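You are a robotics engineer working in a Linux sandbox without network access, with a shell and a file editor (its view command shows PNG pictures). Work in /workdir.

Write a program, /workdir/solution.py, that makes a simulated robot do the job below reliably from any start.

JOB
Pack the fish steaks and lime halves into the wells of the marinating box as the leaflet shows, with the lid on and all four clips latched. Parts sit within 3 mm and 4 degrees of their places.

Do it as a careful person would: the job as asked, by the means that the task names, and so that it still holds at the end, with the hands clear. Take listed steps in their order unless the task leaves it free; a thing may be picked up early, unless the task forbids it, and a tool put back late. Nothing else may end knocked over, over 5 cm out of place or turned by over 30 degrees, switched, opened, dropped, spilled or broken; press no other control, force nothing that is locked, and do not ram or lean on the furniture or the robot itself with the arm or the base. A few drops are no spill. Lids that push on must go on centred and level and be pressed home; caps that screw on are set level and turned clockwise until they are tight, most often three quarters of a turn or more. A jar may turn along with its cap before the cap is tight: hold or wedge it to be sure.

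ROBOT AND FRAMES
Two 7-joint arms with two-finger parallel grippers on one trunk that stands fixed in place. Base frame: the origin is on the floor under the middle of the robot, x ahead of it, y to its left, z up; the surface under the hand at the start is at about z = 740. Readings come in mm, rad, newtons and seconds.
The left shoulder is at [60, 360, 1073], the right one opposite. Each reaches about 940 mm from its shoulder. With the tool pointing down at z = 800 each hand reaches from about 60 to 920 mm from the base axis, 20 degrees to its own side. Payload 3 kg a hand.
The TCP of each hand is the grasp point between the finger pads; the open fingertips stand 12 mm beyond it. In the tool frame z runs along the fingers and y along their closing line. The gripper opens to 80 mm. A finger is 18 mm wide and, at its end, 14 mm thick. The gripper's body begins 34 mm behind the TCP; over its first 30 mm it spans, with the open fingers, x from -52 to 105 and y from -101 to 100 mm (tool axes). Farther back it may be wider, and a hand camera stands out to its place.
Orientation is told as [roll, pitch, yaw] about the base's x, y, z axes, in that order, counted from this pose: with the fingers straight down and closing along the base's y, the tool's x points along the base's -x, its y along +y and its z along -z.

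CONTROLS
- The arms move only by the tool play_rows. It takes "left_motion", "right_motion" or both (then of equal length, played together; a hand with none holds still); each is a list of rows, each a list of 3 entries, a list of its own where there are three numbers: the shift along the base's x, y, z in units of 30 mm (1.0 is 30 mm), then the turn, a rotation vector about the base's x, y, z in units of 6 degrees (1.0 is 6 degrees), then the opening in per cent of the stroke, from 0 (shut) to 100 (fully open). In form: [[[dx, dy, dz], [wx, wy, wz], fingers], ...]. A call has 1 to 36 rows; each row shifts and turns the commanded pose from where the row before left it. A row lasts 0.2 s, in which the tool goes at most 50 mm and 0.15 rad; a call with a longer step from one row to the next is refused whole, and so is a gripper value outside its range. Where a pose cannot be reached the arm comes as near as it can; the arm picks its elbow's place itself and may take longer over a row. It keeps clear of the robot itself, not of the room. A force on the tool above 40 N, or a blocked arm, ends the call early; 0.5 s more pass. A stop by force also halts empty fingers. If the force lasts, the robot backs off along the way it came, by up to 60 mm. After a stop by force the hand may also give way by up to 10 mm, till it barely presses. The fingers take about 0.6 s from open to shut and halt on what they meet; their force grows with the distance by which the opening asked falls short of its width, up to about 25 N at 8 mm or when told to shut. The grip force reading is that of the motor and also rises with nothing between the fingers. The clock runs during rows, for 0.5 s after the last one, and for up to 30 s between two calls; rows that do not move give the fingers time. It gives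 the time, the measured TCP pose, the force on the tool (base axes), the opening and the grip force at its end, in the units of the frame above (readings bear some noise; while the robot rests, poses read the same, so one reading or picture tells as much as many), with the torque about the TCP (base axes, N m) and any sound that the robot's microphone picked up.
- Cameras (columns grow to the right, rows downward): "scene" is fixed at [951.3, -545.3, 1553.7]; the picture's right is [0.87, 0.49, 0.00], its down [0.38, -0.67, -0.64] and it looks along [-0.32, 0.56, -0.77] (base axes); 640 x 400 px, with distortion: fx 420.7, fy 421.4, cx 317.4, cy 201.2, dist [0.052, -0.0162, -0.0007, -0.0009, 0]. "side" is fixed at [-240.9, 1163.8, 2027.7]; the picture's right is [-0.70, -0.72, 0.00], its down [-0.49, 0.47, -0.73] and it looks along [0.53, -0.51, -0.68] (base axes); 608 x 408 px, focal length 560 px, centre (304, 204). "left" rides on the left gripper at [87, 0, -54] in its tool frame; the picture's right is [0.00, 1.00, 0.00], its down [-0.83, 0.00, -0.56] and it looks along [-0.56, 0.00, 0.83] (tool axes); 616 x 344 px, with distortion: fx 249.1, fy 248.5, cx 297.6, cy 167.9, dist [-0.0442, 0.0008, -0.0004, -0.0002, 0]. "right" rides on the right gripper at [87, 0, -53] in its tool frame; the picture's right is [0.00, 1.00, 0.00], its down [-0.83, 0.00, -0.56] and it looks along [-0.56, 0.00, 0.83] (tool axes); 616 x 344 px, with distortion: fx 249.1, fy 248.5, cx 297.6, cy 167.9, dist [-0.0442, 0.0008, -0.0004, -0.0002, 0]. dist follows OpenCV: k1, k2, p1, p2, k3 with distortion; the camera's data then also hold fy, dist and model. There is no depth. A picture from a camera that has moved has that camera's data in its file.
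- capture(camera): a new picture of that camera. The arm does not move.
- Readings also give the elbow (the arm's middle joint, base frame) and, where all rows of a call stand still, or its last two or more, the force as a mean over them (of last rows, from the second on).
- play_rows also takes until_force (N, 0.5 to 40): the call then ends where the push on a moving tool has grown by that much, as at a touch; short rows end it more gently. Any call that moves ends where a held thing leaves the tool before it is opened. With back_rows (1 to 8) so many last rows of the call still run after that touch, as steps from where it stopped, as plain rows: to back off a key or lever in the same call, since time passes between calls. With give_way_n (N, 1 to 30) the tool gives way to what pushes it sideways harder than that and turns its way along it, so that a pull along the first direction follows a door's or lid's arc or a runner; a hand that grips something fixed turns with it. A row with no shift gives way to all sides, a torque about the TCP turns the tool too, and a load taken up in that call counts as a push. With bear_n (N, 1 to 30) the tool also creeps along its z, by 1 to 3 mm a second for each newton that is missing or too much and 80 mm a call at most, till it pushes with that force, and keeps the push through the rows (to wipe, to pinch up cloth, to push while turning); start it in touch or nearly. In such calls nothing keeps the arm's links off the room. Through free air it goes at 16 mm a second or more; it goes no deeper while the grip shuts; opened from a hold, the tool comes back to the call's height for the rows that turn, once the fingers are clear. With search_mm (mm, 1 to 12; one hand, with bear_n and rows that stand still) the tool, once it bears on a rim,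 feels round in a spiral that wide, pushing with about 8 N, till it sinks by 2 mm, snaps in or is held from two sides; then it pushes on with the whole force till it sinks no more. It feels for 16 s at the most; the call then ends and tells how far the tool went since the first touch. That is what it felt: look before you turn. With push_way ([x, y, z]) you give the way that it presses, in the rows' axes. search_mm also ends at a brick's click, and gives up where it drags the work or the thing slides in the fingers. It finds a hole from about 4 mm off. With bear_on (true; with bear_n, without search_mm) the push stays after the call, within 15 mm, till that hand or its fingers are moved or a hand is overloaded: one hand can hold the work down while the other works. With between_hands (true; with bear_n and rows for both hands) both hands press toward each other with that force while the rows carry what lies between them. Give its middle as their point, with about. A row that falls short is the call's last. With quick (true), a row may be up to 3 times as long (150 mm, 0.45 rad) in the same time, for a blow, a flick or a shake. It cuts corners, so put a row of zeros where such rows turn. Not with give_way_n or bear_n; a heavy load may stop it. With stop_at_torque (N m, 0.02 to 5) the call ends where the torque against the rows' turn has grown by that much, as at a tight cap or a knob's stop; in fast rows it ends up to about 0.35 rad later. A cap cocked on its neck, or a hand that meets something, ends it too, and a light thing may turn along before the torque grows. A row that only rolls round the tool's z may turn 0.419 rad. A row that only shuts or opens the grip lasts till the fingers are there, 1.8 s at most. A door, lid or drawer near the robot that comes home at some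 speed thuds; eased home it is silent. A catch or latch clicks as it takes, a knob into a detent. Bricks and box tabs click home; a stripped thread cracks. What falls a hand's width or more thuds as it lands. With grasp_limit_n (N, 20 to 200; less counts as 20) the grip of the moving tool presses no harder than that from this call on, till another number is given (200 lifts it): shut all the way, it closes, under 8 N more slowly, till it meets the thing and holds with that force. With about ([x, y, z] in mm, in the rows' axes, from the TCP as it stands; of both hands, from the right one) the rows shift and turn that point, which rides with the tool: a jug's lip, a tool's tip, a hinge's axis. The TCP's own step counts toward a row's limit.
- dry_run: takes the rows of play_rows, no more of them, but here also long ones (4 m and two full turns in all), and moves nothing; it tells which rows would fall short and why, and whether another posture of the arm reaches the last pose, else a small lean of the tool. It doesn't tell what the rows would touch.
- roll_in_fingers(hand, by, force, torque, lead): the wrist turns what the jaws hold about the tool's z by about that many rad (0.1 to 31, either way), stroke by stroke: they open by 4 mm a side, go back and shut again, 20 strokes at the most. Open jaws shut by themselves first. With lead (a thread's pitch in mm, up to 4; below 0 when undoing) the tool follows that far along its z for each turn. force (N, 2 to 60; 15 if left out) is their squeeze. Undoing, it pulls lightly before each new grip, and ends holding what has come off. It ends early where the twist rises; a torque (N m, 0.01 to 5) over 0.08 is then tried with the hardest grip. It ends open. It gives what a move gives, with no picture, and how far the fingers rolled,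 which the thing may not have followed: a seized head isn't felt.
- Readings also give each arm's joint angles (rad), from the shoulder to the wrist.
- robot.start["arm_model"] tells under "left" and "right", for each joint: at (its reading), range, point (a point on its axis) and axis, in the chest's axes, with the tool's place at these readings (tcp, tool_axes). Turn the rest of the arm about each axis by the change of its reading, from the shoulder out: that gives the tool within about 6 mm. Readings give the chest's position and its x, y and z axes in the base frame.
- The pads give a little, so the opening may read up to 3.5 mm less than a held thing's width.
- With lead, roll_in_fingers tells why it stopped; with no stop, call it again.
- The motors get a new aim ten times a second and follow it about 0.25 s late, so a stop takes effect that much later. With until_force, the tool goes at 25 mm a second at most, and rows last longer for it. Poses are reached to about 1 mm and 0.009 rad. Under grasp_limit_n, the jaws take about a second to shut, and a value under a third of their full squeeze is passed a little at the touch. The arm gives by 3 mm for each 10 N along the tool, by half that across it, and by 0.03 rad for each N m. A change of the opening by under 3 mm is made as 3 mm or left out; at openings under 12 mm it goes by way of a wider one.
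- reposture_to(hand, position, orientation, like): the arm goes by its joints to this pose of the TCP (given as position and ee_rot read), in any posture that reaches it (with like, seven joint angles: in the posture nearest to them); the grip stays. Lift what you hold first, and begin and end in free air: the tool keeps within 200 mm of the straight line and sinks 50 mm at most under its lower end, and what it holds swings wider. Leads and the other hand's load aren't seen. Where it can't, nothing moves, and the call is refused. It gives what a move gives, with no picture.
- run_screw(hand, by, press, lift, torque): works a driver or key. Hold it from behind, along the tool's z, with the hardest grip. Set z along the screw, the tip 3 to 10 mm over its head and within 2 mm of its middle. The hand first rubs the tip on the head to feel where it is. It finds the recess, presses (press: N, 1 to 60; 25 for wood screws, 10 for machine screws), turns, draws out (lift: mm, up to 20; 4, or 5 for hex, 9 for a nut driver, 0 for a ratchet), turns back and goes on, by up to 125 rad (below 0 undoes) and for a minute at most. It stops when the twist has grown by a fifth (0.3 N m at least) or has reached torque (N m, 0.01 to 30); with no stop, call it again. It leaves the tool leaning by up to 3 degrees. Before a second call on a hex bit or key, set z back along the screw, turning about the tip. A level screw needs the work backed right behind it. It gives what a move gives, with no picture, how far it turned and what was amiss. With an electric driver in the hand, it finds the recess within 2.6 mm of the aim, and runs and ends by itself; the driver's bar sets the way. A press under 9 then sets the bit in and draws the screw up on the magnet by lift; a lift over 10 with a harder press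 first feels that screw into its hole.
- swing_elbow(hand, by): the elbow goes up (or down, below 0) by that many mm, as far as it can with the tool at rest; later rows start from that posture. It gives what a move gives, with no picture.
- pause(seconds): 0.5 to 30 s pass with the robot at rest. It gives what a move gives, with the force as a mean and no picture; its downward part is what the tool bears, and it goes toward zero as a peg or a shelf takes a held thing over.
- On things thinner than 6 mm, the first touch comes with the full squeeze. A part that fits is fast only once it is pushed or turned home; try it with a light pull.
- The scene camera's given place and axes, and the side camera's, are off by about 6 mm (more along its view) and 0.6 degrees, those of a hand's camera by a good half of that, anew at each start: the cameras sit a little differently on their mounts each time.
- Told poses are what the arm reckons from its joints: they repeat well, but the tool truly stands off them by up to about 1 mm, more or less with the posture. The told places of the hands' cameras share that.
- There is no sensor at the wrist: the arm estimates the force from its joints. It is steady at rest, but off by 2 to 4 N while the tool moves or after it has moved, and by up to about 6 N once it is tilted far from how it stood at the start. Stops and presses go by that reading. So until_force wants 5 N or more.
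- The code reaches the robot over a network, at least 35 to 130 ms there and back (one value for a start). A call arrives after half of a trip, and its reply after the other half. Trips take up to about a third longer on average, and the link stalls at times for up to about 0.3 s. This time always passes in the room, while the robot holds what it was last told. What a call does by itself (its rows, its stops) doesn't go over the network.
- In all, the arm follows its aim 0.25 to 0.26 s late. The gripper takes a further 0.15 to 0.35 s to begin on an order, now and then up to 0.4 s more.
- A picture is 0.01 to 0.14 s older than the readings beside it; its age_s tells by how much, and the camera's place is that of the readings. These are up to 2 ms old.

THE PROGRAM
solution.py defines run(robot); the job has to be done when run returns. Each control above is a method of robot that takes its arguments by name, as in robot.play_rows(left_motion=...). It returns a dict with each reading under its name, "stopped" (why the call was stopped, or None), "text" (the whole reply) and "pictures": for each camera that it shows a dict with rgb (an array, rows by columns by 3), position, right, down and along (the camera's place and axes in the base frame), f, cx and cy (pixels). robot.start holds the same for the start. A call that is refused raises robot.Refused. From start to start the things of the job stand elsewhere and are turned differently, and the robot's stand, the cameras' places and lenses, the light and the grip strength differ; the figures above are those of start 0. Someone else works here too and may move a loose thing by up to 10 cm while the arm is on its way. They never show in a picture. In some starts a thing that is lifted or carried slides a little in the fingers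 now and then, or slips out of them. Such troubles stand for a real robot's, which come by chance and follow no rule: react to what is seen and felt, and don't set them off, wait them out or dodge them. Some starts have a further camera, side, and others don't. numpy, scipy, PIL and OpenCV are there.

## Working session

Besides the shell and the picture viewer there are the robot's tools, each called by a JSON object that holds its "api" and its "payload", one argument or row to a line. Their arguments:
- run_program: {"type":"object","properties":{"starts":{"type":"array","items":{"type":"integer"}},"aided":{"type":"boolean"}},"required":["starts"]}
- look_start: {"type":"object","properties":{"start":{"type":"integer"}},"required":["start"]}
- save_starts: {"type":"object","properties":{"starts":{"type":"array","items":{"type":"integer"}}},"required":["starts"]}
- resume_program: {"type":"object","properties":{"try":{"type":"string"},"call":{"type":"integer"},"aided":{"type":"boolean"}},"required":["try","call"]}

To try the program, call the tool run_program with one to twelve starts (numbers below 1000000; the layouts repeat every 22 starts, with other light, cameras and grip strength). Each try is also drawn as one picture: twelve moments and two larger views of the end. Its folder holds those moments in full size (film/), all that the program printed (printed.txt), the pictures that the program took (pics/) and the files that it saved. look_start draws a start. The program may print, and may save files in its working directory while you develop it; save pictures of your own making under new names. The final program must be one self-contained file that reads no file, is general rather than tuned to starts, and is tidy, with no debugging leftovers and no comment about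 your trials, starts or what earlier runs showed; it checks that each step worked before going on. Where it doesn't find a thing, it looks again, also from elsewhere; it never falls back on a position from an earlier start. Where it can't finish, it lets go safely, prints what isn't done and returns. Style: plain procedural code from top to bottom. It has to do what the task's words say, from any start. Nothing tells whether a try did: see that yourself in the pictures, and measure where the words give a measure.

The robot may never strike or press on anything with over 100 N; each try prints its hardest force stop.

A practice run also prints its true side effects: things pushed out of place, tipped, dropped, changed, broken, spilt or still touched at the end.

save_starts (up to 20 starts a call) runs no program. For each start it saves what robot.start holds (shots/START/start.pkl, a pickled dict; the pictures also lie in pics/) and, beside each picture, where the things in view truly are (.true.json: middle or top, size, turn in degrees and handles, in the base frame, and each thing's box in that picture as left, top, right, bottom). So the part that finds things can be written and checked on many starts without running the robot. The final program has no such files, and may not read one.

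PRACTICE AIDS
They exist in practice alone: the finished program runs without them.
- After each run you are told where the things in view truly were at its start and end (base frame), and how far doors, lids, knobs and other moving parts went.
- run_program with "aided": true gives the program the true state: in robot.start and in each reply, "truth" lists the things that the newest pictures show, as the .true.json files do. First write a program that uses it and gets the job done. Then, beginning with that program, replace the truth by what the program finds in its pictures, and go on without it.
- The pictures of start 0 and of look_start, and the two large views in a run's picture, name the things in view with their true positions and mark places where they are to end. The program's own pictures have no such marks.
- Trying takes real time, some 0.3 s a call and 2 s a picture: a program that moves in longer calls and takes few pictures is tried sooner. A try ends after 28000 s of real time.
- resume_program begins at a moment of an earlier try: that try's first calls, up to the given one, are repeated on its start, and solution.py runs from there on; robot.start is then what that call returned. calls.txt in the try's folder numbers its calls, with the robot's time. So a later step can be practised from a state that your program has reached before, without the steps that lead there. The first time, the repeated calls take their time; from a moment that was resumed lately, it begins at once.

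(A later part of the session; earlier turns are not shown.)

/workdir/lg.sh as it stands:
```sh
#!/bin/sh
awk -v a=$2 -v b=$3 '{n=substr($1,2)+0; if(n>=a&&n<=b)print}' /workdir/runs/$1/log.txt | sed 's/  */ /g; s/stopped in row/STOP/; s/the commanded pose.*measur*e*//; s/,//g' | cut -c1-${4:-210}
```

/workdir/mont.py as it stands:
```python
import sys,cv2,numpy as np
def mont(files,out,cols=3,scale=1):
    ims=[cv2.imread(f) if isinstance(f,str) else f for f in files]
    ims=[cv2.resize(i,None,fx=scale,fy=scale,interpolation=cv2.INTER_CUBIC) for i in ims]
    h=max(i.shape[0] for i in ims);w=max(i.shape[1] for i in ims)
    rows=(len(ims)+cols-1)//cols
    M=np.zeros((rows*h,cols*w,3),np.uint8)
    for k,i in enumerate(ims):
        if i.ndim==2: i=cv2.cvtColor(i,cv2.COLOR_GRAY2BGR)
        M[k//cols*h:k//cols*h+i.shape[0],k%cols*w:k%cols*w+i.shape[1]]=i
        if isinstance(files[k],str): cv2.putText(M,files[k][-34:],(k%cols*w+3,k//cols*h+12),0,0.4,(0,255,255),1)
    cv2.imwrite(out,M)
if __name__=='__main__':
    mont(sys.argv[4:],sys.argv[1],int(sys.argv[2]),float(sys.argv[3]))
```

{"api": "run_program", "payload": {
  "starts": [24,22,23,30],
  "aided": true
}}

```text
start 24: the program ran to its end; ended at 1243 s after 627 calls; force stops 2, the hardest at 40 N; side effects: none; picture: runs/029_start24/film.png
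truly, at the start (base frame, mm): steel marinating box middle [494.0, 289.0, 773.0], turned 27.0 degrees; white upper deck middle [350.0, 603.0, 755.0], turned -112.0 degrees; clear box lid middle [654.0, 608.0, 756.0], turned 1.0 degrees; turmeric rubbed fish steak middle [249.0, -4.0, 751.0], turned 93.0 degrees; turmeric rubbed fish steak middle [281.0, -181.0, 751.0], turned 89.0 degrees; turmeric rubbed fish steak middle [368.0, -99.0, 751.0], turned 107.0 degrees; turmeric rubbed fish steak middle [517.0, -248.0, 749.0], turned -73.0 degrees; turmeric rubbed fish steak middle [618.0, -56.0, 749.0], turned 52.0 degrees; turmeric rubbed fish steak middle [603.0, 89.0, 749.0], turned 23.0 degrees; turmeric rubbed fish steak middle [734.0, -103.0, 749.0], turned -71.0 degrees; turmeric rubbed fish steak middle [395.0, 91.0, 749.0], turned 166.0 degrees; lime half middle [259.0, 179.0, 754.0], turned -90.0 degrees; lime half middle [259.0, 111.0, 754.0], turned -90.0 degrees; right box clip middle [634.0, 360.0, 781.0], turned to 70.0 degrees (shut 0.0, open 70.0); back box clip middle [439.0, 398.0, 781.0], turned to 70.0 degrees (shut 0.0, open 70.0); front box clip middle [549.0, 180.0, 781.0], turned to 70.0 degrees (shut 0.0, open 70.0)
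truly, at the end (base frame, mm): steel marinating box middle [493.0, 290.0, 773.0], turned 27.0 degrees; white upper deck middle [494.0, 290.0, 787.0], turned -153.0 degrees; clear box lid middle [493.0, 290.0, 816.0], turned 26.0 degrees; turmeric rubbed fish steak middle [541.0, 361.0, 755.0], turned -154.0 degrees; turmeric rubbed fish steak middle [579.0, 284.0, 755.0], turned -153.0 degrees; turmeric rubbed fish steak middle [408.0, 295.0, 755.0], turned 26.0 degrees; turmeric rubbed fish steak middle [540.0, 361.0, 785.0], turned 27.0 degrees; turmeric rubbed fish steak middle [446.0, 220.0, 755.0], turned 27.0 degrees; turmeric rubbed fish steak middle [447.0, 220.0, 785.0], turned -153.0 degrees; turmeric rubbed fish steak middle [578.0, 286.0, 785.0], turned 27.0 degrees; turmeric rubbed fish steak middle [408.0, 295.0, 785.0], turned -153.0 degrees; lime half middle [468.0, 339.0, 786.0], turned -48.0 degrees; lime half middle [518.0, 242.0, 786.0], turned -78.0 degrees; back box clip middle [449.0, 378.0, 798.0], turned to 0.0 degrees (shut 0.0, open 70.0); right box clip middle [613.0, 350.0, 798.0], turned to 0.0 degrees (shut 0.0, open 70.0)
truly, parts that move: right box clip turns from 0 (shut) to 70 (open) degrees: 70 at the start, 0 to 70 on the way, 0 at the end; back box clip turns from 0 (shut) to 70 (open) degrees: 70 at the start, 0 to 70 on the way, 0 at the end; front box clip turns from 0 (shut) to 70 (open) degrees: 70 at the start, 0.1 to 70 on the way, 0.1 at the end; left box clip turns from 0 (shut) to 70 (open) degrees: 70 at the start, 0 to 70 on the way, 0 at the end
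[98] Trouble with the lower steaks: stopped in row 23 (left hand): the held thing left the tool; the commanded
[162] Trouble with the lower steaks: stopped in row 5 (left hand): the held thing left the tool; the commanded 
[397] Trouble with the upper steaks: stopped in row 5 (left hand): the held thing left the tool; the commanded 
[625] Done: the clips

start 22: the program ran to its end; ended at 1230 s after 640 calls; force stops 0; side effects: none; picture: runs/029_start22/film.png
truly, at the start (base frame, mm): steel marinating box middle [741.0, 189.0, 773.0], turned -118.0 degrees; white upper deck middle [608.0, 525.0, 755.0], turned -104.0 degrees; clear box lid middle [931.0, 546.0, 756.0], turned 180.0 degrees; turmeric rubbed fish steak middle [551.0, -108.0, 751.0], turned -30.0 degrees; turmeric rubbed fish steak middle [604.0, -221.0, 751.0], turned -84.0 degrees; turmeric rubbed fish steak middle [663.0, -97.0, 751.0], turned -82.0 degrees; turmeric rubbed fish steak middle [690.0, -285.0, 750.0], turned -174.0 degrees; turmeric rubbed fish steak middle [742.0, -83.0, 751.0], turned -71.0 degrees; turmeric rubbed fish steak middle [681.0, -203.0, 751.0], turned -71.0 degrees; turmeric rubbed fish steak middle [839.0, -38.0, 751.0], turned 168.0 degrees; turmeric rubbed fish steak middle [872.0, -201.0, 751.0], turned 161.0 degrees; lime half middle [521.0, 128.0, 754.0], turned -92.0 degrees; lime half middle [519.0, 60.0, 754.0], turned -92.0 degrees; front box clip middle [633.0, 245.0, 781.0], turned to 70.0 degrees (shut 0.0, open 70.0); right box clip middle [669.0, 50.0, 781.0], turned to 70.0 degrees (shut 0.0, open 70.0); left box clip middle [814.0, 328.0, 781.0], turned to 70.0 degrees (shut 0.0, open 70.0)
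truly, at the end (base frame, mm): steel marinating box middle [740.0, 189.0, 773.0], turned -118.0 degrees; white upper deck middle [740.0, 191.0, 787.0], turned -119.0 degrees; clear box lid middle [740.0, 191.0, 816.0], turned -118.0 degrees; turmeric rubbed fish steak middle [739.0, 275.0, 755.0], turned 61.0 degrees; turmeric rubbed fish steak middle [669.0, 144.0, 755.0], turned -118.0 degrees; turmeric rubbed fish steak middle [813.0, 235.0, 755.0], turned 61.0 degrees; turmeric rubbed fish steak middle [737.0, 275.0, 785.0], turned 60.0 degrees; turmeric rubbed fish steak middle [742.0, 105.0, 755.0], turned 61.0 degrees; turmeric rubbed fish steak middle [811.0, 234.0, 785.0], turned 61.0 degrees; turmeric rubbed fish steak middle [668.0, 147.0, 785.0], turned 61.0 degrees; turmeric rubbed fish steak middle [743.0, 106.0, 785.0], turned 62.0 degrees; lime half middle [691.0, 217.0, 786.0], turned -76.0 degrees; lime half middle [788.0, 164.0, 786.0], turned -91.0 degrees
truly, parts that move: front box clip turns from 0 (shut) to 70 (open) degrees: 70 at the start, 0 to 70 on the way, 0 at the end; right box clip turns from 0 (shut) to 70 (open) degrees: 70 at the start, 0 to 70 on the way, 0 at the end; left box clip turns from 0 (shut) to 70 (open) degrees: 70 at the start, 0 to 70 on the way, 0 at the end; back box clip turns from 0 (shut) to 70 (open) degrees: 70 at the start, -0 to 70 on the way, 0 at the end
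[297] Trouble with the upper steaks: stopped in row 10 (left hand): the held thing left the tool; the commanded
[638] Done: the clips

start 23: the program ran to its end; ended at 1130 s after 601 calls; force stops 0; side effects: mb lime1 broken; picture: runs/029_start23/film.png
truly, at the start (base frame, mm): steel marinating box middle [742.0, 275.0, 773.0], turned 47.0 degrees; white upper deck middle [585.0, 622.0, 755.0], turned -93.0 degrees; clear box lid middle [832.0, 701.0, 756.0], turned -113.0 degrees; turmeric rubbed fish steak middle [517.0, 17.0, 751.0], turned 1.0 degrees; turmeric rubbed fish steak middle [499.0, -89.0, 751.0], turned -127.0 degrees; turmeric rubbed fish steak middle [622.0, 45.0, 751.0], turned -90.0 degrees; turmeric rubbed fish steak middle [629.0, -85.0, 751.0], turned -96.0 degrees; turmeric rubbed fish steak middle [704.0, 30.0, 751.0], turned -79.0 degrees; turmeric rubbed fish steak middle [709.0, -82.0, 751.0], turned -92.0 degrees; turmeric rubbed fish steak middle [832.0, 40.0, 751.0], turned -10.0 degrees; turmeric rubbed fish steak middle [818.0, -96.0, 751.0], turned 111.0 degrees; lime half middle [523.0, 250.0, 754.0], turned -97.0 degrees; lime half middle [514.0, 183.0, 754.0], turned -97.0 degrees; back box clip middle [653.0, 359.0, 781.0], turned to 70.0 degrees (shut 0.0, open 70.0); left box clip middle [634.0, 162.0, 781.0], turned to 70.0 degrees (shut 0.0, open 70.0); steel fish board middle [667.0, -28.0, 741.0], turned -88.0 degrees
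truly, at the end (base frame, mm): steel marinating box middle [742.0, 275.0, 773.0], turned 47.0 degrees; white upper deck middle [741.0, 275.0, 787.0], turned -133.0 degrees; clear box lid middle [741.0, 275.0, 816.0], turned -133.0 degrees; turmeric rubbed fish steak middle [760.0, 357.0, 755.0], turned -133.0 degrees; turmeric rubbed fish steak middle [822.0, 299.0, 755.0], turned 45.0 degrees; turmeric rubbed fish steak middle [660.0, 251.0, 755.0], turned -133.0 degrees; turmeric rubbed fish steak middle [721.0, 192.0, 755.0], turned -134.0 degrees; turmeric rubbed fish steak middle [821.0, 299.0, 785.0], turned -133.0 degrees; turmeric rubbed fish steak middle [760.0, 358.0, 785.0], turned 47.0 degrees; turmeric rubbed fish steak middle [661.0, 251.0, 785.0], turned 47.0 degrees; turmeric rubbed fish steak middle [722.0, 193.0, 785.0], turned 47.0 degrees; lime half middle [702.0, 313.0, 786.0], turned -95.0 degrees; lime half middle [782.0, 238.0, 786.0], turned -111.0 degrees; back box clip middle [670.0, 342.0, 798.0], turned to 0.0 degrees (shut 0.0, open 70.0)
truly, parts that move: back box clip turns from 0 (shut) to 70 (open) degrees: 70 at the start, 0 to 70 on the way, 0 at the end; left box clip turns from 0 (shut) to 70 (open) degrees: 70 at the start, 0 to 70 on the way, 0 at the end; right box clip turns from 0 (shut) to 70 (open) degrees: 70 at the start, 0 to 70 on the way, 0 at the end; front box clip turns from 0 (shut) to 70 (open) degrees: 70 at the start, 0.1 to 70 on the way, 0.1 at the end
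[157] Trouble with the deck: the deck sits askew in the fingers
[599] Done: the clips

start 30: the program ran to its end; ended at 1491 s after 793 calls; force stops 8, the hardest at 42 N; side effects: none; picture: runs/029_start30/film.png
truly, at the start (base frame, mm): steel marinating box middle [758.0, 126.0, 773.0], turned -108.0 degrees; white upper deck middle [568.0, 438.0, 755.0], turned 86.0 degrees; clear box lid middle [781.0, 431.0, 756.0], turned -92.0 degrees; turmeric rubbed fish steak middle [510.0, -152.0, 751.0], turned 78.0 degrees; turmeric rubbed fish steak middle [538.0, -366.0, 750.0], turned 79.0 degrees; turmeric rubbed fish steak middle [654.0, -169.0, 751.0], turned 111.0 degrees; turmeric rubbed fish steak middle [634.0, -301.0, 751.0], turned 97.0 degrees; turmeric rubbed fish steak middle [775.0, -164.0, 751.0], turned 8.0 degrees; turmeric rubbed fish steak middle [769.0, -286.0, 751.0], turned -162.0 degrees; turmeric rubbed fish steak middle [911.0, -165.0, 749.0], turned 114.0 degrees; turmeric rubbed fish steak middle [779.0, -379.0, 749.0], turned -10.0 degrees; lime half middle [508.0, 146.0, 754.0], turned -83.0 degrees; lime half middle [517.0, 79.0, 754.0], turned -83.0 degrees; front box clip middle [642.0, 163.0, 781.0], turned to 70.0 degrees (shut 0.0, open 70.0); steel fish board middle [655.0, -226.0, 741.0], turned -88.0 degrees; small steel dish middle [512.0, 113.0, 744.0], turned -83.0 degrees
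truly, at the end (base frame, mm): steel marinating box middle [758.0, 126.0, 773.0], turned -108.0 degrees; white upper deck middle [757.0, 128.0, 787.0], turned 72.0 degrees; clear box lid middle [757.0, 127.0, 816.0], turned -108.0 degrees; turmeric rubbed fish steak middle [739.0, 210.0, 755.0], turned -107.0 degrees; turmeric rubbed fish steak middle [821.0, 184.0, 755.0], turned -107.0 degrees; turmeric rubbed fish steak middle [738.0, 208.0, 785.0], turned -108.0 degrees; turmeric rubbed fish steak middle [819.0, 185.0, 785.0], turned 72.0 degrees; turmeric rubbed fish steak middle [776.0, 45.0, 785.0], turned 73.0 degrees; turmeric rubbed fish steak middle [694.0, 71.0, 785.0], turned 73.0 degrees; lime half middle [704.0, 144.0, 786.0], turned 170.0 degrees; lime half middle [809.0, 112.0, 786.0], turned 5.0 degrees
truly, parts that move: front box clip turns from 0 (shut) to 70 (open) degrees: 70 at the start, 0 to 70 on the way, 0 at the end; right box clip turns from 0 (shut) to 70 (open) degrees: 70 at the start, 0 to 70 on the way, 0 at the end; back box clip turns from 0 (shut) to 70 (open) degrees: 70 at the start, 70 to 70 on the way, 70 at the end; left box clip turns from 0 (shut) to 70 (open) degrees: 70 at the start, 0 to 70 on the way, 0 at the end
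[107] Trouble with the lower steaks: stopped in row 7 (right hand): the held thing left the tool; the commanded
[644] Trouble with the clips: stopped in row 3 (left hand): the force on the tool passed its limit at 41 N (the
[667] Trouble with the clips: stopped in row 2 (left hand): the force on the tool passed its limit at 40 N (the
[686] Trouble with the clips: stopped in row 22 (left hand): the force on the tool passed its limit at 40 N (th
[709] Trouble with the clips: stopped in row 3 (left hand): the force on the tool passed its limit at 42 N (the
[728] Trouble with the clips: stopped in row 22 (left hand): the force on the tool passed its limit at 40 N (th
[751] Trouble with the clips: stopped in row 3 (left hand): the force on the tool passed its limit at 42 N (the
[770] Trouble with the clips: stopped in row 22 (left hand): the force on the tool passed its limit at 40 N (th
[789] Giving up: too many troubles with the clips. Not done: the clips
```

```bash
cd /workdir; grep -n "lime" runs/029_start23/log.txt | grep -v spot | cut -c1-160 | head -30; grep -n "PRINT" runs/029_start23/log.txt | cut -c1-120
```

```text
258:[199] fit confirm lime [522.3 250.8 744.   27.2   0.    0. ] 0.84 1.00 ERR [-0.7  0.8  0. ] -0.0 tilt 0.0
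260:[201] fit line_up lime [523.1 249.7 744.  -62.    0.    0. ] 0.68 1.00 ERR [ 0.1 -0.3  0. ] 0.0 tilt 0.0
261:[201] fit line_up lime [522.4 250.5 745.  -17.8   0.    0. ] 0.78 2.00 ERR [-0.6  0.5  1. ] 0.0 tilt 0.0
293:[231] fit inspect lime [699.3 313.1 776.  207.2   0.    0. ] 0.55 1.00 ERR [-1.7 -0.9  0. ] -0.0 tilt 0.0
294:[231] RESULT lime(0,55,36) est [ 0.8  1.8  0.  43.5  0.   0. ] true [-0.6  0.9  0. ] 37.0 tilt 0.0 True
303:[238] fit inspect lime [702.  313.6 776.  207.2   0.    0. ] 0.58 1.00 ERR [-2.  -0.4  0. ] -0.0 tilt 0.0
304:[238] RESULT lime(0,55,36) est [-1.  -0.7  0.  43.5  0.   0. ] true [ 1.5 -1.3  0. ] 37.0 tilt 0.0 True
307:[240] fit confirm lime [513.3 183.4 744.   27.2   0.    0. ] 0.94 1.00 ERR [-0.7  0.4  0. ] -0.0 tilt 0.0
309:[242] fit line_up lime [513.9 182.7 744.  -30.    0.    0. ] 0.81 1.00 ERR [-0.1 -0.3  0. ] 0.0 tilt 0.0
310:[242] fit line_up lime [513.4 183.1 744.5  -2.7   0.    0. ] 0.84 2.00 ERR [-0.6  0.1  0.5] -0.0 tilt 0.0
331:[261] fit inspect lime [781.3 238.4 776.  197.    0.    0. ] 0.93 1.00 ERR [-0.7  0.4  0. ] -0.0 tilt 0.0
332:[261] RESULT lime(0,-55,36) est [-0.1 -0.2  0.  43.3  0.   0. ] true [-0.3 -0.2  0. ] 22.0 tilt 0.0 True
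336:[263] fit inspect lime [702.2 313.9 776.  207.2   0.    0. ] 0.60 1.00 ERR [-1.8 -0.1  0. ] -0.0 tilt 0.0
337:[263] RESULT lime(0,55,36) est [-0.8 -1.3 -0.  43.5  0.   0. ] true [ 1.5 -1.3  0. ] 37.0 tilt 0.0 True
347:[271] fit inspect lime [700.7 313.2 776.  156.2   0.    0. ] 0.57 1.00 ERR [-1.3 -0.8  0. ] 0.0 tilt 0.0
348:[271] RESULT lime(0,55,36) est [ 0.1  0.6  0.  43.5  0.   0. ] true [0.1 0.2 0. ] 37.0 tilt 0.0 True
352:[273] fit inspect lime [781.1 238.7 776.  197.    0.    0. ] 0.95 1.00 ERR [-0.9  0.7  0. ] -0.0 tilt 0.0
353:[273] RESULT lime(0,-55,36) est [-0.1 -0.1  0.  43.3  0.   0. ] true [-0.3 -0.2  0. ] 22.0 tilt 0.0 True
354:[273] PRINT Done: the lime halves
188:[143] PRINT Done: the lower steaks
206:[157] PRINT Trouble with the deck: the deck sits askew in the fingers
252:[195] PRINT Done: the deck
354:[273] PRINT Done: the lime halves
596:[454] PRINT Done: the upper steaks
649:[497] PRINT Done: the lid
764:[599] PRINT Done: the clips
767:[601] PRINT Done: the hands
```

```bash
cd /workdir && ./lg.sh 029_start30 625 690 200 | grep -v "fit\|spot"
```

```text
[625] CLIP 90 25.0 true {}
[626] move fly l 16 [624.0 169.2 836.1] [ 0.2 0. -17.5] F [2.1 -3.3 -0.1] op 0.0 17.7 t 1194.0 
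[627] move trim l 2 [624.4 168.5 836.4] [ 0.2 0. -17.5] F [2.5 -3.1 0.4] op 0.0 17.3 t 1194.9 
[628] move push_clip l 8 [623.9 168.6 805.8] [ -0.5 0. -17.5] F [1.8 -2.2 1.9] op 0.0 17.2 t 1197.0 
[629] push_clip latch l 12 [642.2 162.3 805.9] [ -0.5 0. -17.5] F [-0.8 -2.7 -0.5] op 0.0 17.3 t 1200.0 heard: click 
[630] push_clip latch l 4 [624.6 168.3 806.1] [ -0.5 -0.1 -17.5] F [2.2 -2.4 1.9] op 0.0 16.7 t 1201.3 
[631] move rise l 4 [623.7 167.9 864.2] [ -0.5 -0.1 -17.5] F [1.5 -2.1 -0.6] op 0.0 17.1 t 1202.7 
[632] move fly l 16 [756.0 70.6 934.0] [ -0.1 24.8 -92.2] F [1.1 -1.1 -0.9] op 79.8 0.1 t 1207.0 
[634] move fly l 9 [662.0 100.0 870.1] [ -0.1 24.8 -92.2] F [2.6 -1.2 -0.2] op 79.8 0.0 t 1210.2 
[635] CLIP 90 0.0 true {}
[636] move fly l 9 [755.8 70.2 933.7] [ -0.1 24.8 -92.2] F [0.6 -1.5 0.0] op 79.8 0.0 t 1212.7 
[638] move fly l 13 [810.2 58.8 870.0] [ -0.3 25.1 -137.1] F [1.0 1.6 1.9] op 79.8 0.1 t 1216.8 
[639] CLIP 270 70.0 true {}
[640] move fly l 22 [883.7 85.8 824.9] [ -0.9 -27.5 -17.3] F [3.0 -1.8 2.5] op 45.8 0.1 t 1222.5 
[641] move trim l 3 [884.3 86.5 821.4] [ -0.3 -26.2 -17.3] F [7.2 -2.3 14.6] op 45.8 0.0 t 1223.6 
[642] move trim l 2 [884.2 86.4 821.6] [ -0.5 -26.4 -17.2] F [16.8 -5.4 24.6] op 45.8 0.1 t 1224.5 
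[643] move trim l 2 [884.5 84.5 825.9] [ -0.9 -28.5 -17.7] F [2.1 1.3 33.9] op 45.8 0.0 t 1225.5 
[644] move trim l 3 [884.7 84.4 823.4] [ -0.8 -26.8 -17.9] F [2.7 -0.9 0.8] op 45.8 0.0 t 1226.5 STOP 3 (left hand): the force on the tool passed its limit at 41 N (the readings 
[644] PRINT Trouble with the clips: the left hand was stopped on its way: STOP 3 (left hand): the force on the tool passed its limit at 41 N (the readings are from after the stop); d one
[645] fingers release l 5 [886.1 83.9 825.3] [ -0.7 -28.3 -17.9] F [3.3 -1.6 0.5] op 52.8 0.1 t 1228.4 
[646] move rise l 4 [885.6 84.3 865.8] [ -0.7 -28.5 -17.9] F [1.4 -1.7 -0.3] op 52.8 0.0 t 1229.8 
[647] move fly l 17 [756.0 70.1 935.5] [ 0.2 23.3 -93.1] F [2.2 -0.1 1.9] op 79.8 0.1 t 1234.1 
[649] move fly l 10 [795.7 197.1 872.1] [ 0. 23.3 -93.2] F [0.1 1.2 0.2] op 79.8 0.0 t 1237.6 
[650] CLIP 0 1.0 true {}
[651] move fly l 10 [755.7 70.8 936.0] [ -0.1 23.3 -93.2] F [-0.1 -1.5 2.8] op 79.8 0.1 t 1240.3 
[653] move fly l 10 [701.6 -53.9 872.0] [ 0. 23.2 -108.1] F [2.0 0.2 0.3] op 79.8 0.0 t 1243.8 
[654] CLIP 180 0.0 true {}
[655] move fly l 10 [742.0 72.9 936.0] [ 0. 23.2 -108.1] F [0.6 -0.2 1.6] op 79.8 0.1 t 1246.4 
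[657] move fly l 9 [648.3 101.7 872.3] [ 0. 23.2 -108.1] F [-0.9 -1.3 2.2] op 79.8 0.0 t 1249.7 
[658] CLIP 90 0.0 true {}
[659] move fly l 9 [741.4 73.2 935.8] [ 0. 23.2 -108.1] F [0.9 0.2 1.7] op 79.8 0.1 t 1252.2 
[661] move fly l 11 [811.4 59.4 872.0] [ 0.1 23.1 -137.8] F [0.4 -0.2 2.2] op 79.8 0.1 t 1256.0 
[662] CLIP 270 70.0 true {}
[663] move fly l 22 [884.7 86.2 827.5] [ -0.7 -28.9 -17.3] F [1.7 -1.9 5.8] op 45.8 0.1 t 1261.4 
[664] move trim l 3 [884.5 86.6 822.3] [ -0.6 -26.5 -17.2] F [10.3 -4.6 16.1] op 45.8 0.0 t 1262.5 
[665] move trim l 2 [884.4 86.7 821.9] [ -0.3 -26.4 -17.3] F [17.5 -5.9 26.3] op 45.8 0.1 t 1263.5 
[666] move trim l 2 [884.1 84.5 825.5] [ -0.9 -28.1 -18.1] F [0.6 2.0 37.4] op 45.8 0.1 t 1264.4 
[667] move trim l 3 [884.2 84.8 823.3] [ -0.9 -26.7 -18. ] F [1.8 -1.2 2.8] op 45.8 0.0 t 1265.3 STOP 2 (left hand): the force on the tool passed its limit at 40 N (the readings 
[667] PRINT Trouble with the clips: the left hand was stopped on its way: STOP 2 (left hand): the force on the tool passed its limit at 40 N (the readings are from after the stop); d one
[668] fingers release l 5 [884.9 84.5 825.2] [ -0.8 -28. -18.2] F [2.4 -1.3 3.0] op 52.8 0.1 t 1267.2 
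[669] move rise l 4 [885.0 84.1 865.5] [ -0.8 -28.3 -18.1] F [-0.4 -0.3 2.6] op 52.8 0.1 t 1268.6 
[670] move fly l 17 [755.4 70.4 935.6] [ 0. 23.6 -93.3] F [-0.2 0.1 1.2] op 79.8 0.1 t 1272.9 
[672] move fly l 10 [795.3 197.1 871.8] [ 0. 23.6 -93.3] F [2.1 -0.9 1.5] op 79.8 0.0 t 1276.4 
[673] CLIP 0 1.0 true {}
[674] move fly l 10 [755.5 70.0 935.7] [ 0. 23.6 -93.3] F [1.5 0.6 1.3] op 79.8 0.0 t 1279.1 
[676] move fly l 10 [700.8 -53.3 871.6] [ -0.2 23.4 -108.4] F [2.5 -0.5 1.5] op 79.8 0.1 t 1282.6 
[677] CLIP 180 0.0 true {}
[678] move fly l 10 [740.9 72.9 935.8] [ -0.2 23.4 -108.4] F [1.0 0.7 1.9] op 79.8 0.1 t 1285.2 
[680] move fly l 9 [647.2 102.9 872.2] [ -0.2 23.4 -108.4] F [2.9 -2.8 2.7] op 79.8 0.0 t 1288.5 
[681] CLIP 90 0.0 true {}
[682] move fly l 9 [740.4 73.2 936.2] [ -0.2 23.4 -108.4] F [0.3 -2.1 -0.3] op 79.8 0.0 t 1291.0 
[684] move fly l 11 [810.4 60.1 871.8] [ 0.1 23.5 -138.1] F [0.6 -0.2 2.5] op 79.8 0.1 t 1294.6 
[685] CLIP 270 70.0 true {}
[686] move fly l 22 [882.9 87.9 827.8] [ -0.7 -28.5 -17.1] F [0.0 -1.2 3.1] op 45.8 0.1 t 1300.0 STOP 22 (left hand): the force on the tool passed its limit at 40 N (the reading 
[686] PRINT Trouble with the clips: the left hand was stopped on its way: STOP 22 (left hand): the force on the tool passed its limit at 40 N (the readings are from after the stop); d one
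[687] fingers release l 5 [883.3 87.5 827.4] [ -0.7 -28.4 -17.1] F [0.4 -1.1 1.5] op 52.8 0.1 t 1301.7 
[688] move rise l 3 [883.4 87.4 863.4] [ -0.7 -28.7 -17.1] F [1.5 -1.5 1.1] op 52.8 0.0 t 1302.9 
[689] move fly l 17 [756.0 70.4 933.9] [ 0. 24.6 -92.3] F [2.0 -1.6 0.6] op 79.8 0.1 t 1307.2 
```

```bash
cd /workdir && ./lg.sh 029_start23 199 273 175 | grep -v "fit\|spot" | sed 's/move //' 
```

```text
[200] fly l 12 [521.6 250.7 790.8] [ -0.1 -0.2 -45.3] F [0.7 0.9 0.4] op 47.0 0.0 t 384.7 
[202] fly l 3 [521.8 250.6 789.9] [ -0.1 -0.2 -45.3] F [0.5 0.6 0.6] op 47.0 0.1 t 386.1 
[203] trim l 2 [522.2 250.3 789.0] [ 0.2 0.2 -44.8] F [1.5 0.3 0.1] op 47.0 0.1 t 387.0 
[204] pick fetch l 8 [522.2 250.4 765.2] [ 0. -0.1 -45.1] F [0.2 0.1 -0.4] op 47.0 0.1 t 389.2 
[205] fingers squeeze l 5 [522.1 250.4 765.2] [ 0. -0.1 -45.1] F [0.1 0.1 -0.4] op 32.3 1.5 t 391.2 STOP 5 (left hand): the held thing left the tool; the commanded pose is now
[206] fingers squeeze l 5 [522.2 250.4 765.1] [ 0. -0.1 -45.1] F [0.2 0.1 -0.5] op 39.7 0.0 t 392.8 inhand [ 0.8 0.3 -11.1] yaw -52 tilt 0.0
[207] fingers squeeze l 5 [522.2 250.4 765.2] [ 0. -0.1 -45.1] F [0.2 0.2 -0.3] op 30.1 28.5 t 394.8 inhand [ 0.8 0.3 -11.2] yaw -52 tilt 0.0
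[208] fingers squeeze l 5 [522.1 250.4 765.2] [ 0. -0.1 -45.1] F [0.2 0.1 -0.5] op 37.1 0.1 t 396.8 inhand [ 0.9 0.4 -11.2] yaw -52 tilt 0.0
[209] fingers squeeze l 5 [522.1 250.4 765.2] [ 0. -0.1 -45.1] F [0.2 0.2 -0.5] op 33.9 0.1 t 398.3 inhand [ 0.9 0.4 -11.2] yaw -52 tilt 0.0
[210] fingers squeeze l 5 [522.1 250.4 765.2] [ 0. -0.1 -45.1] F [0.2 0.1 -0.5] op 41.0 0.0 t 400.1 inhand [ 0.9 0.4 -11.2] yaw -52 tilt 0.0
[211] fingers squeeze l 5 [522.1 250.4 765.2] [ 0. -0.1 -45.1] F [0.2 0.2 -0.4] op 29.4 30.3 t 401.5 STOP 5 (left hand): the held thing left the tool; the commanded pose is no
[212] fingers squeeze l 5 [522.1 250.4 765.2] [ 0. -0.1 -45.1] F [0.2 0.2 -0.4] op 36.5 0.0 t 403.5 inhand [ 0.9 0.4 -11.2] yaw -53 tilt 0.0
[213] fingers squeeze l 5 [522.1 250.4 765.2] [ 0. -0.1 -45.1] F [0.2 0.1 -0.3] op 29.4 30.2 t 404.7 STOP 4 (left hand): the held thing left the tool; the commanded pose is no
[214] fingers squeeze l 5 [522.1 250.4 765.2] [ 0. -0.1 -45.1] F [0.2 0.2 -0.4] op 36.5 0.1 t 406.7 inhand [ 0.9 0.4 -11.2] yaw -53 tilt 0.0
[215] fingers squeeze l 5 [522.1 250.4 765.2] [ 0. -0.1 -45.1] F [0.2 0.1 -0.4] op 29.4 29.9 t 408.1 STOP 2 (left hand): the held thing left the tool; the commanded pose is no
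[216] fingers squeeze l 5 [522.1 250.3 765.2] [ 0. -0.1 -45.1] F [0.2 0.2 -0.4] op 36.5 0.1 t 410.1 inhand [ 0.8 0.4 -11.2] yaw -53 tilt 0.0
[217] fingers squeeze l 5 [522.1 250.4 765.2] [ 0. -0.1 -45.1] F [0.2 0.2 -0.4] op 29.4 30.1 t 411.3 STOP 3 (left hand): the held thing left the tool; the commanded pose is no
[219] pick l 7 [522.4 250.4 844.4] [ 0. 0. -45.1] F [-0.2 -0.2 -0.2] op 29.4 30.3 t 413.4 inhand [ 0.7 0.1 -11.4] yaw -53 tilt 0.0
[220] fly l 13 [700.7 313.2 843.9] [ -0.2 -0.2 -43.8] F [0.6 0.0 0.3] op 29.4 30.4 t 416.5 inhand [ 0.3 0.1 -10.9] yaw -53 tilt 0.0
[221] marks check_grip True [ 0.3 -0.3 -0.1 0. ] ERR [ 0.3 -0. 0.5] 0.0 tilt 0.0
[222] trim l 2 [700.3 314.2 844.0] [ 0. 0.2 -43.3] F [1.1 -0.2 0.1] op 29.4 30.3 t 418.1 inhand [ 0.7 0.3 -11. ] yaw -53 tilt 0.0
[223] hover_over l 9 [699.5 313.9 806.6] [ 0.2 -0.2 -43.4] F [1.7 -1.3 -1.3] op 29.4 29.6 t 420.4 inhand [ 0.3 0.4 -10.6] yaw -53 tilt 0.0
[224] marks check_grip True [ 0. -0.1 -0. -0.1] ERR [ 0.2 -0.3 0.2] 0.0 tilt 0.0
[225] set_in_food pack l 7 [700.2 314.1 797.3] [ 0.3 -0.3 -43.4] F [2.8 0.0 0.8] op 29.4 30.2 t 422.8 inhand [ 0.6 0.4 -11.3] yaw -53 tilt 0.0
[226] trim l 2 [700.3 314.1 797.2] [ -0.2 0. -43.9] F [1.8 -0.9 1.6] op 29.4 29.9 t 423.7 inhand [ 0.6 0.5 -11.2] yaw -53 tilt 0.0
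[227] trim l 2 [700.2 314.0 797.2] [ 0. -0.2 -43.4] F [0.4 -0.5 4.2] op 29.4 30.2 t 424.7 inhand [ 0.5 0.5 -11.2] yaw -53 tilt 0.0
[228] fingers release l 5 [700.1 314.0 797.3] [ 0. -0.1 -43.4] F [1.9 -0.7 -1.2] op 37.4 0.0 t 427.1 inhand [ 0.6 0.6 -11.3] yaw -53 tilt 0.0
[229] rise l 4 [699.9 314.0 841.6] [ 0. -0.1 -43.4] F [0.9 -0.2 -1.0] op 37.4 0.0 t 428.4 
[230] fly l 10 [741.0 275.1 846.5] [ 0.1 25.1 -43.1] F [0.4 -0.9 -1.2] op 80.0 0.1 t 431.5 
[231] RESULT lime(05536) est [ 0.8 1.8 0. 43.5 0. 0. ] true [-0.6 0.9 0. ] 37.0 tilt 0.0 True
[232] fly l 10 [699.2 313.2 866.4] [ 0. 0.3 -43.3] F [1.9 -1.0 -0.2] op 0.0 29.3 t 434.8 
[233] trim l 6 [699.2 312.7 821.0] [ 0.1 -0.3 -43.3] F [1.8 0.4 0.6] op 0.0 29.1 t 436.6 
[234] slide nudge l 28 [699.0 313.1 807.0] [ 0.1 -0.3 -43.8] F [1.7 0.9 1.8] op 0.0 29.5 t 441.5 STOP 21 (left hand): the force on the tool changed by as much as was asked; th
[235] slide nudge l 11 [701.8 313.4 806.4] [ -0.3 -0.1 -43.4] F [-1.3 -0.3 5.7] op 0.0 29.6 t 444.2 
[236] rise l 5 [701.2 314.1 843.0] [ -0.3 0. -43.3] F [1.2 0.7 -1.0] op 0.0 29.0 t 445.8 
[237] fly l 10 [742.0 275.7 848.3] [ -0.2 24.9 -43.5] F [0.6 0.2 -0.6] op 79.7 0.0 t 449.2 
[238] RESULT lime(05536) est [-1. -0.7 0. 43.5 0. 0. ] true [ 1.5 -1.3 0. ] 37.0 tilt 0.0 True
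[239] fly l 12 [555.3 144.1 853.0] [ -0.3 25.1 -43.5] F [0.9 1.1 -2.1] op 79.7 0.0 t 452.4 
[241] fly l 11 [513.8 184.0 789.3] [ 0. 0.3 -30.1] F [2.4 0.8 -0.2] op 46.7 0.1 t 455.8 
[243] fly l 3 [514.0 182.9 788.5] [ 0. 0.2 -30.1] F [1.6 0.3 0.4] op 46.7 0.0 t 457.1 
[244] trim l 2 [513.4 183.2 788.5] [ -0.4 -0.1 -30. ] F [2.9 0.5 -0.7] op 46.7 0.0 t 458.0 
[245] pick fetch l 7 [513.4 183.6 763.9] [ 0.1 0. -30. ] F [1.4 0.5 1.3] op 46.7 0.1 t 460.0 
[246] fingers squeeze l 5 [513.4 183.6 763.9] [ 0.1 0. -30. ] F [1.4 0.5 1.2] op 33.9 8.3 t 462.2 inhand [ 0.8 -0.2 -9.9] yaw -68 tilt 0.0
[248] pick l 7 [512.7 184.3 843.4] [ 0.1 0. -30. ] F [2.5 0.3 -0.9] op 33.9 8.4 t 464.2 inhand [ 1.3 0.4 -9.4] yaw -68 tilt 0.0
[249] fly l 16 [780.0 238.9 843.7] [ 0.2 0.2 -43.3] F [0.8 0.8 1.0] op 33.9 8.4 t 468.0 inhand [ 1.4 -0. -9.7] yaw -68 tilt 0.0
[250] marks check_grip True [-0.2 0.1 0.3 -0.1] ERR [-1.4 0.6 0.6] 0.0 tilt 0.0
[251] trim l 2 [781.4 238.9 843.5] [ 0. -0.3 -43.8] F [0.6 0.6 0.6] op 33.9 8.4 t 469.6 inhand [ 1. -0.2 -9.5] yaw -67 tilt 0.0
[252] trim l 2 [780.6 238.7 844.5] [ 0.2 0.1 -43.3] F [0.5 0.3 0.0] op 33.9 9.2 t 470.6 inhand [ 1.5 0.4 -9.5] yaw -68 tilt 0.0
[253] hover_over l 9 [781.1 238.5 804.9] [ 0.2 0.2 -43.3] F [1.6 0.2 0.5] op 33.9 8.3 t 472.9 inhand [ 1. 0.2 -9.9] yaw -68 tilt 0.0
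[254] marks check_grip True [0.1 0.1 0. 0.1] ERR [-1.2 0.2 0.9] 0.0 tilt 0.0
[255] set_in_food pack l 6 [780.2 239.0 795.5] [ 0. -0.4 -43.3] F [0.7 0.5 -1.5] op 33.9 8.5 t 475.2 inhand [ 1.2 -0.2 -9.5] yaw -68 tilt 0.0
[256] trim l 2 [780.4 237.7 795.5] [ 0.3 0. -43.3] F [0.9 0.0 1.0] op 33.9 8.7 t 476.1 inhand [ 1.6 0.5 -9.5] yaw -68 tilt 0.0
[257] trim l 2 [781.3 238.8 795.4] [ 0.2 0. -43.6] F [0.4 0.0 1.8] op 33.9 8.2 t 477.2 inhand [ 1.1 -0.1 -9.4] yaw -67 tilt 0.0
[258] fingers release l 5 [781.0 238.7 794.4] [ 0.2 0. -43.8] F [1.0 -0.2 -0.8] op 41.9 0.1 t 479.0 inhand [ 1.2 0.2 -8.4] yaw -67 tilt 0.0
[259] rise l 4 [781.4 238.9 842.8] [ 0.2 0. -43.8] F [1.0 -0.1 -1.1] op 41.9 0.1 t 480.3 
[260] fly l 13 [782.0 182.9 848.3] [ 0. 25.2 -88.6] F [2.0 0.3 -1.3] op 79.7 0.1 t 483.9 
[261] RESULT lime(0-5536) est [-0.1 -0.2 0. 43.3 0. 0. ] true [-0.3 -0.2 0. ] 22.0 tilt 0.0 True
[262] fly l 9 [702.2 257.7 848.5] [ 0. 25.2 -88.6] F [2.9 0.8 0.1] op 79.7 0.0 t 486.5 
[263] RESULT lime(05536) est [-0.8 -1.3 -0. 43.5 0. 0. ] true [ 1.5 -1.3 0. ] 37.0 tilt 0.0 True
[264] fly l 10 [702.5 313.4 868.2] [ 0.1 0.4 -73.5] F [0.1 -0.3 -0.6] op 0.0 19.4 t 490.2 
[265] trim l 6 [701.3 313.8 821.3] [ -0.3 -0.2 -73.5] F [1.3 0.7 0.7] op 0.0 19.5 t 491.9 
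[266] trim l 2 [702.1 314.5 821.1] [ 0.1 -0.2 -73.5] F [1.7 0.9 1.2] op 0.0 19.3 t 492.9 
[267] slide nudge l 28 [702.5 314.2 806.7] [ 0.1 0.3 -73.5] F [1.0 1.4 1.2] op 0.0 19.4 t 497.8 STOP 22 (left hand): the force on the tool changed by as much as was asked; the
[268] slide nudge l 10 [701.7 314.0 806.5] [ 0.3 -0.2 -73.5] F [2.7 2.8 4.7] op 0.0 19.5 t 500.4 
[269] rise l 6 [700.2 313.6 843.8] [ 0.1 -0.2 -73.5] F [-0.3 0.2 0.5] op 0.0 19.4 t 502.1 
[270] fly l 10 [716.5 259.9 848.7] [ 0. 25.1 -73.2] F [1.0 -1.6 -0.8] op 80.0 0.0 t 505.3 
[271] RESULT lime(05536) est [ 0.1 0.6 0. 43.5 0. 0. ] true [0.1 0.2 0. ] 37.0 tilt 0.0 True
[272] fly l 9 [781.7 181.9 848.5] [ -0.1 24.9 -88.3] F [1.1 -0.7 0.3] op 80.0 0.2 t 507.9 
[273] RESULT lime(0-5536) est [-0.1 -0.1 0. 43.3 0. 0. ] true [-0.3 -0.2 0. ] 22.0 tilt 0.0 True
[273] PRINT Done: the lime halves
```

```bash
cd /workdir && cat lay.py off.py; ls shots | tr '\n' ' '
```

```text
from off import *
def layout(k):
    T={}
    for f in glob.glob(f'shots/{k}/pics/*.true.json')+glob.glob(f'shots/{k}/*.true.json'):
        d=json.load(open(f)); d=d['things'] if isinstance(d,dict) else d
        for t in d:
            if 'centre' in t: T[t['name'],tuple(t['centre'])]=t
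    THINGS.clear()
    for t in T.values():
        for kind,nm in NAMES.items():
            if nm in t['name'] and kind!='dish':
                p=make_pose(*t['centre'][:2],t['centre'][2]-HALF[kind],t['yaw'])
                if kind=='leaflet': p[3]+=90; p=compose(p,make_pose(-67,0,0))
                THINGS.append(dict(kind=kind,pose=p,packed=False))
    THINGS.extend([dict(l,kind='dish') for l in things_of('lime')])
    STATE.update(shoulder={'left':np.array([60,360,1073.]),'right':np.array([60,-360,1073.])},aim={h:p.copy() for h,p in PARKED.items()},clips=dict.fromkeys(CLIPS,70),held=None,beyond=[])
    STATE["table"] = cv2.convexHull(obstacles(things_of("leaflet"))[1:, :2].astype(np.float32))
if __name__=='__main__':
  for k in range(22):
    layout(k); out=[]
    if not things_of('leaflet'): out.append('noleaf')
    for kind in ['steak']*4+['deck','lime','lime']+['steak']*4+['lid']:
        things = sorted(things_of(kind, packed=False), key=lambda t: apart(t["pose"], STATE["shoulder"]["left"]))
        if not things: out.append('-'); continue
        ways = [(hand, thing, slants) for hand, slants in WAYS_TO_GRASP for thing in things]
        way = next((way for way in ways if plan_grasp(*way) is not None), None)
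        if way is None: out.append(f"NONE {kind}{things[0]['pose'][[0,1,3]].astype(int)}"); forget(things[:1]); continue
        if way[2] is PLAIN: out.append(way[0][0])
        else:
            g=compose(inverse(way[1]['pose']),plan_grasp(*way)); out.append(f"{way[0][0]}({wrap(g[3],180):.0f},{g[4:]@unit(g[3]+90):.0f},{g[4:]@unit(g[3]):.0f})")
        forget([way[1]])
    print(k,*out)
import glob,pickle,json,time,sys
exec(''.join(open(f).read() for f in sorted(glob.glob('/workdir/src/*.py'))))
from mont import mont
from scipy.spatial.transform import Rotation as Rot
np.set_printoptions(precision=2,suppress=True,linewidth=200)
def reset():
    STATE.update(mount={h:np.zeros(6) for h in('left','right')},gain={}); THINGS.clear()
def mkview(pic,r,h):
    T=np.eye(4);T[:3,:3]=Rot.from_euler('xyz',r[h+'_ee_rot']).as_matrix();T[:3,3]=r[h+'_position']
    return dict(pic,hand=h,opening=r[h+'_opening'],hand_pose=pose_of(T))
def oldview(f,h='left'):
    d=pickle.load(open(f,'rb')); return mkview(d['pic'],d['r'],h)
def new(kind,*p,packed=False):
    return dict(kind=kind,pose=make_pose(*p),packed=packed)
def draw(view,things,s=2,crop=None):
    im=cv2.resize(np.clip(view['rgb']*STATE['gain'][view['hand']]*150,0,255).astype(np.uint8)[:,:,::-1],None,fx=s,fy=s,interpolation=cv2.INTER_CUBIC)
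    for t in things:
        P,N,F,ok=match_edges(view,t,2.5); U=project(view,to_world(t['pose'],P))
        for u,f,o,n in zip(U,F,ok,N):
            g=o and abs((u-f)@n)<1.2
            cv2.circle(im,tuple(np.round((u+.5)*s-.5).astype(int).tolist()),1,(0,255,0) if g else (255,0,255),-1)
    if crop:
        c=(project(view,things[0]['pose'][:3]+[0,0,10])*s).astype(int); im=np.pad(im,((crop,crop),(crop,crop),(0,0)));c=np.clip(c,0,[616*s,344*s]); im=im[c[1]:c[1]+2*crop,c[0]:c[0]+2*crop]
    return np.ascontiguousarray(im)
NAMES = {"steak": "steak", "lime": "lime half", "deck": "deck", "lid": "box lid", "box": "marinating box", "leaflet": "leaflet", "dish": "dish"}
HALF = {"steak": 9, "lime": 10, "deck": 15, "lid": 16, "box": 33, "leaflet": 133, "dish": 4}
def loadrun(d):
    d=d if '/' in d else glob.glob('/workdir/runs/%03d_start%s'%(int(d.split('_')[0]),(d.split('_')+['*'])[1]))[0]
    L=pickle.load(open(d+'/log.pkl','rb')); STATE.update(L['state'])
    F=sorted([f for f in glob.glob(d+'/pics/*.png')],key=lambda f:int(f.split('/')[-1].split('_')[0]))[-len(L['log']):]
    for e,f in zip(L['log'],F): e['file']=f
    return {e['view']['n']:e for e in L['log']}
def use(e):
    v=dict(e['view']); v['rgb']=cv2.imread(e['file'])[:,:,::-1].copy()
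    THINGS[:]=pickle.loads(pickle.dumps(e['things'])); STATE['held']=pickle.loads(pickle.dumps(e['held'])); return v
def truepose(e,kind,near):
    L=[t for t in e['truth'] if NAMES[kind] in t['name'] and 'centre' in t]
    if not L: return None
    t=min(L,key=lambda t:np.linalg.norm(np.array(t['centre'])-near[:3]))
    held=e['held'] and e['held']['kind']==kind
    p=make_pose(*t['centre'],t['yaw'],e['view']['hand_pose'][4:] if held else (0,0))
    p[:3]=to_world(p,[0,0,-HALF[kind]]); return p
def ortho(v,pose,z,w,h,s=5,grid=10,img=None):
    X,Y=np.meshgrid(np.arange(-w*s,w*s+1)/s,-np.arange(-h*s,h*s+1)/s)
    P=to_world(pose,np.stack([X,Y,0*X+z],-1)); uv=project(v,P).astype(np.float32)
    if img is None: img=np.clip(v['rgb']*STATE['gain'][v['hand']]*170,0,255).astype(np.uint8)[:,:,::-1].copy()
    im=cv2.remap(img,uv,None,cv2.INTER_CUBIC)
    if im.ndim==2: im=cv2.cvtColor(im,cv2.COLOR_GRAY2BGR)
    if grid:
      for gx in range(-(w//grid)*grid,w+1,grid):
        for gy in range(-(h//grid)*grid,h+1,grid):
            cv2.circle(im,(int((gx+w)*s),int((h-gy)*s)),1 if gx==0 and gy==0 else 0,(0,255,255),-1)
    return im
def subject(e):
    v=e['view']
    if 'inspect' in e['stack'] and 'measure_box' not in e['stack']: return np.array([*v['position'][:2],790])
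    return v['hand_pose'][:3]

def cases(d,kind):
    """(category, entry, true pose) for the pictures of one run that show a thing of this kind at work"""
    R=loadrun(d); out=[]; prev=None
    for n,e in R.items():
        st=e['stack']; v=e['view']; held=e['held']
        cat='top' if 'confirm' in st else 'well' if 'inspect' in st and 'measure_box' not in st else ('ref' if held else 'close') if st[-1]=='pick' else 'hover' if held and 'measure_box' not in st else None
        if not cat or (held and held['kind']!=kind): continue
        if cat in('top','well'):
            d_=rotation([0,0,0])@(v['along']*np.cos(np.radians(9))-v['down']*np.sin(np.radians(9))); z=790 if cat=='well' and any(t['kind']=='deck' and t['packed'] for t in e['things']) else 750
            near=v['position']+d_*(z-v['position'][2])/d_[2]
        else: near=v['hand_pose'][:3]-[0,0,10 if held else 35]
        p=truepose(e,kind,near)
        if p is None or apart(p,near)>22: continue
        if cat=='ref': p[4:]=0
        out.append((cat,e,p))
    return out
0 1 10 11 12 13 14 15 16 17 18 19 2 20 21 3 4 5 6 7 8 9 
```

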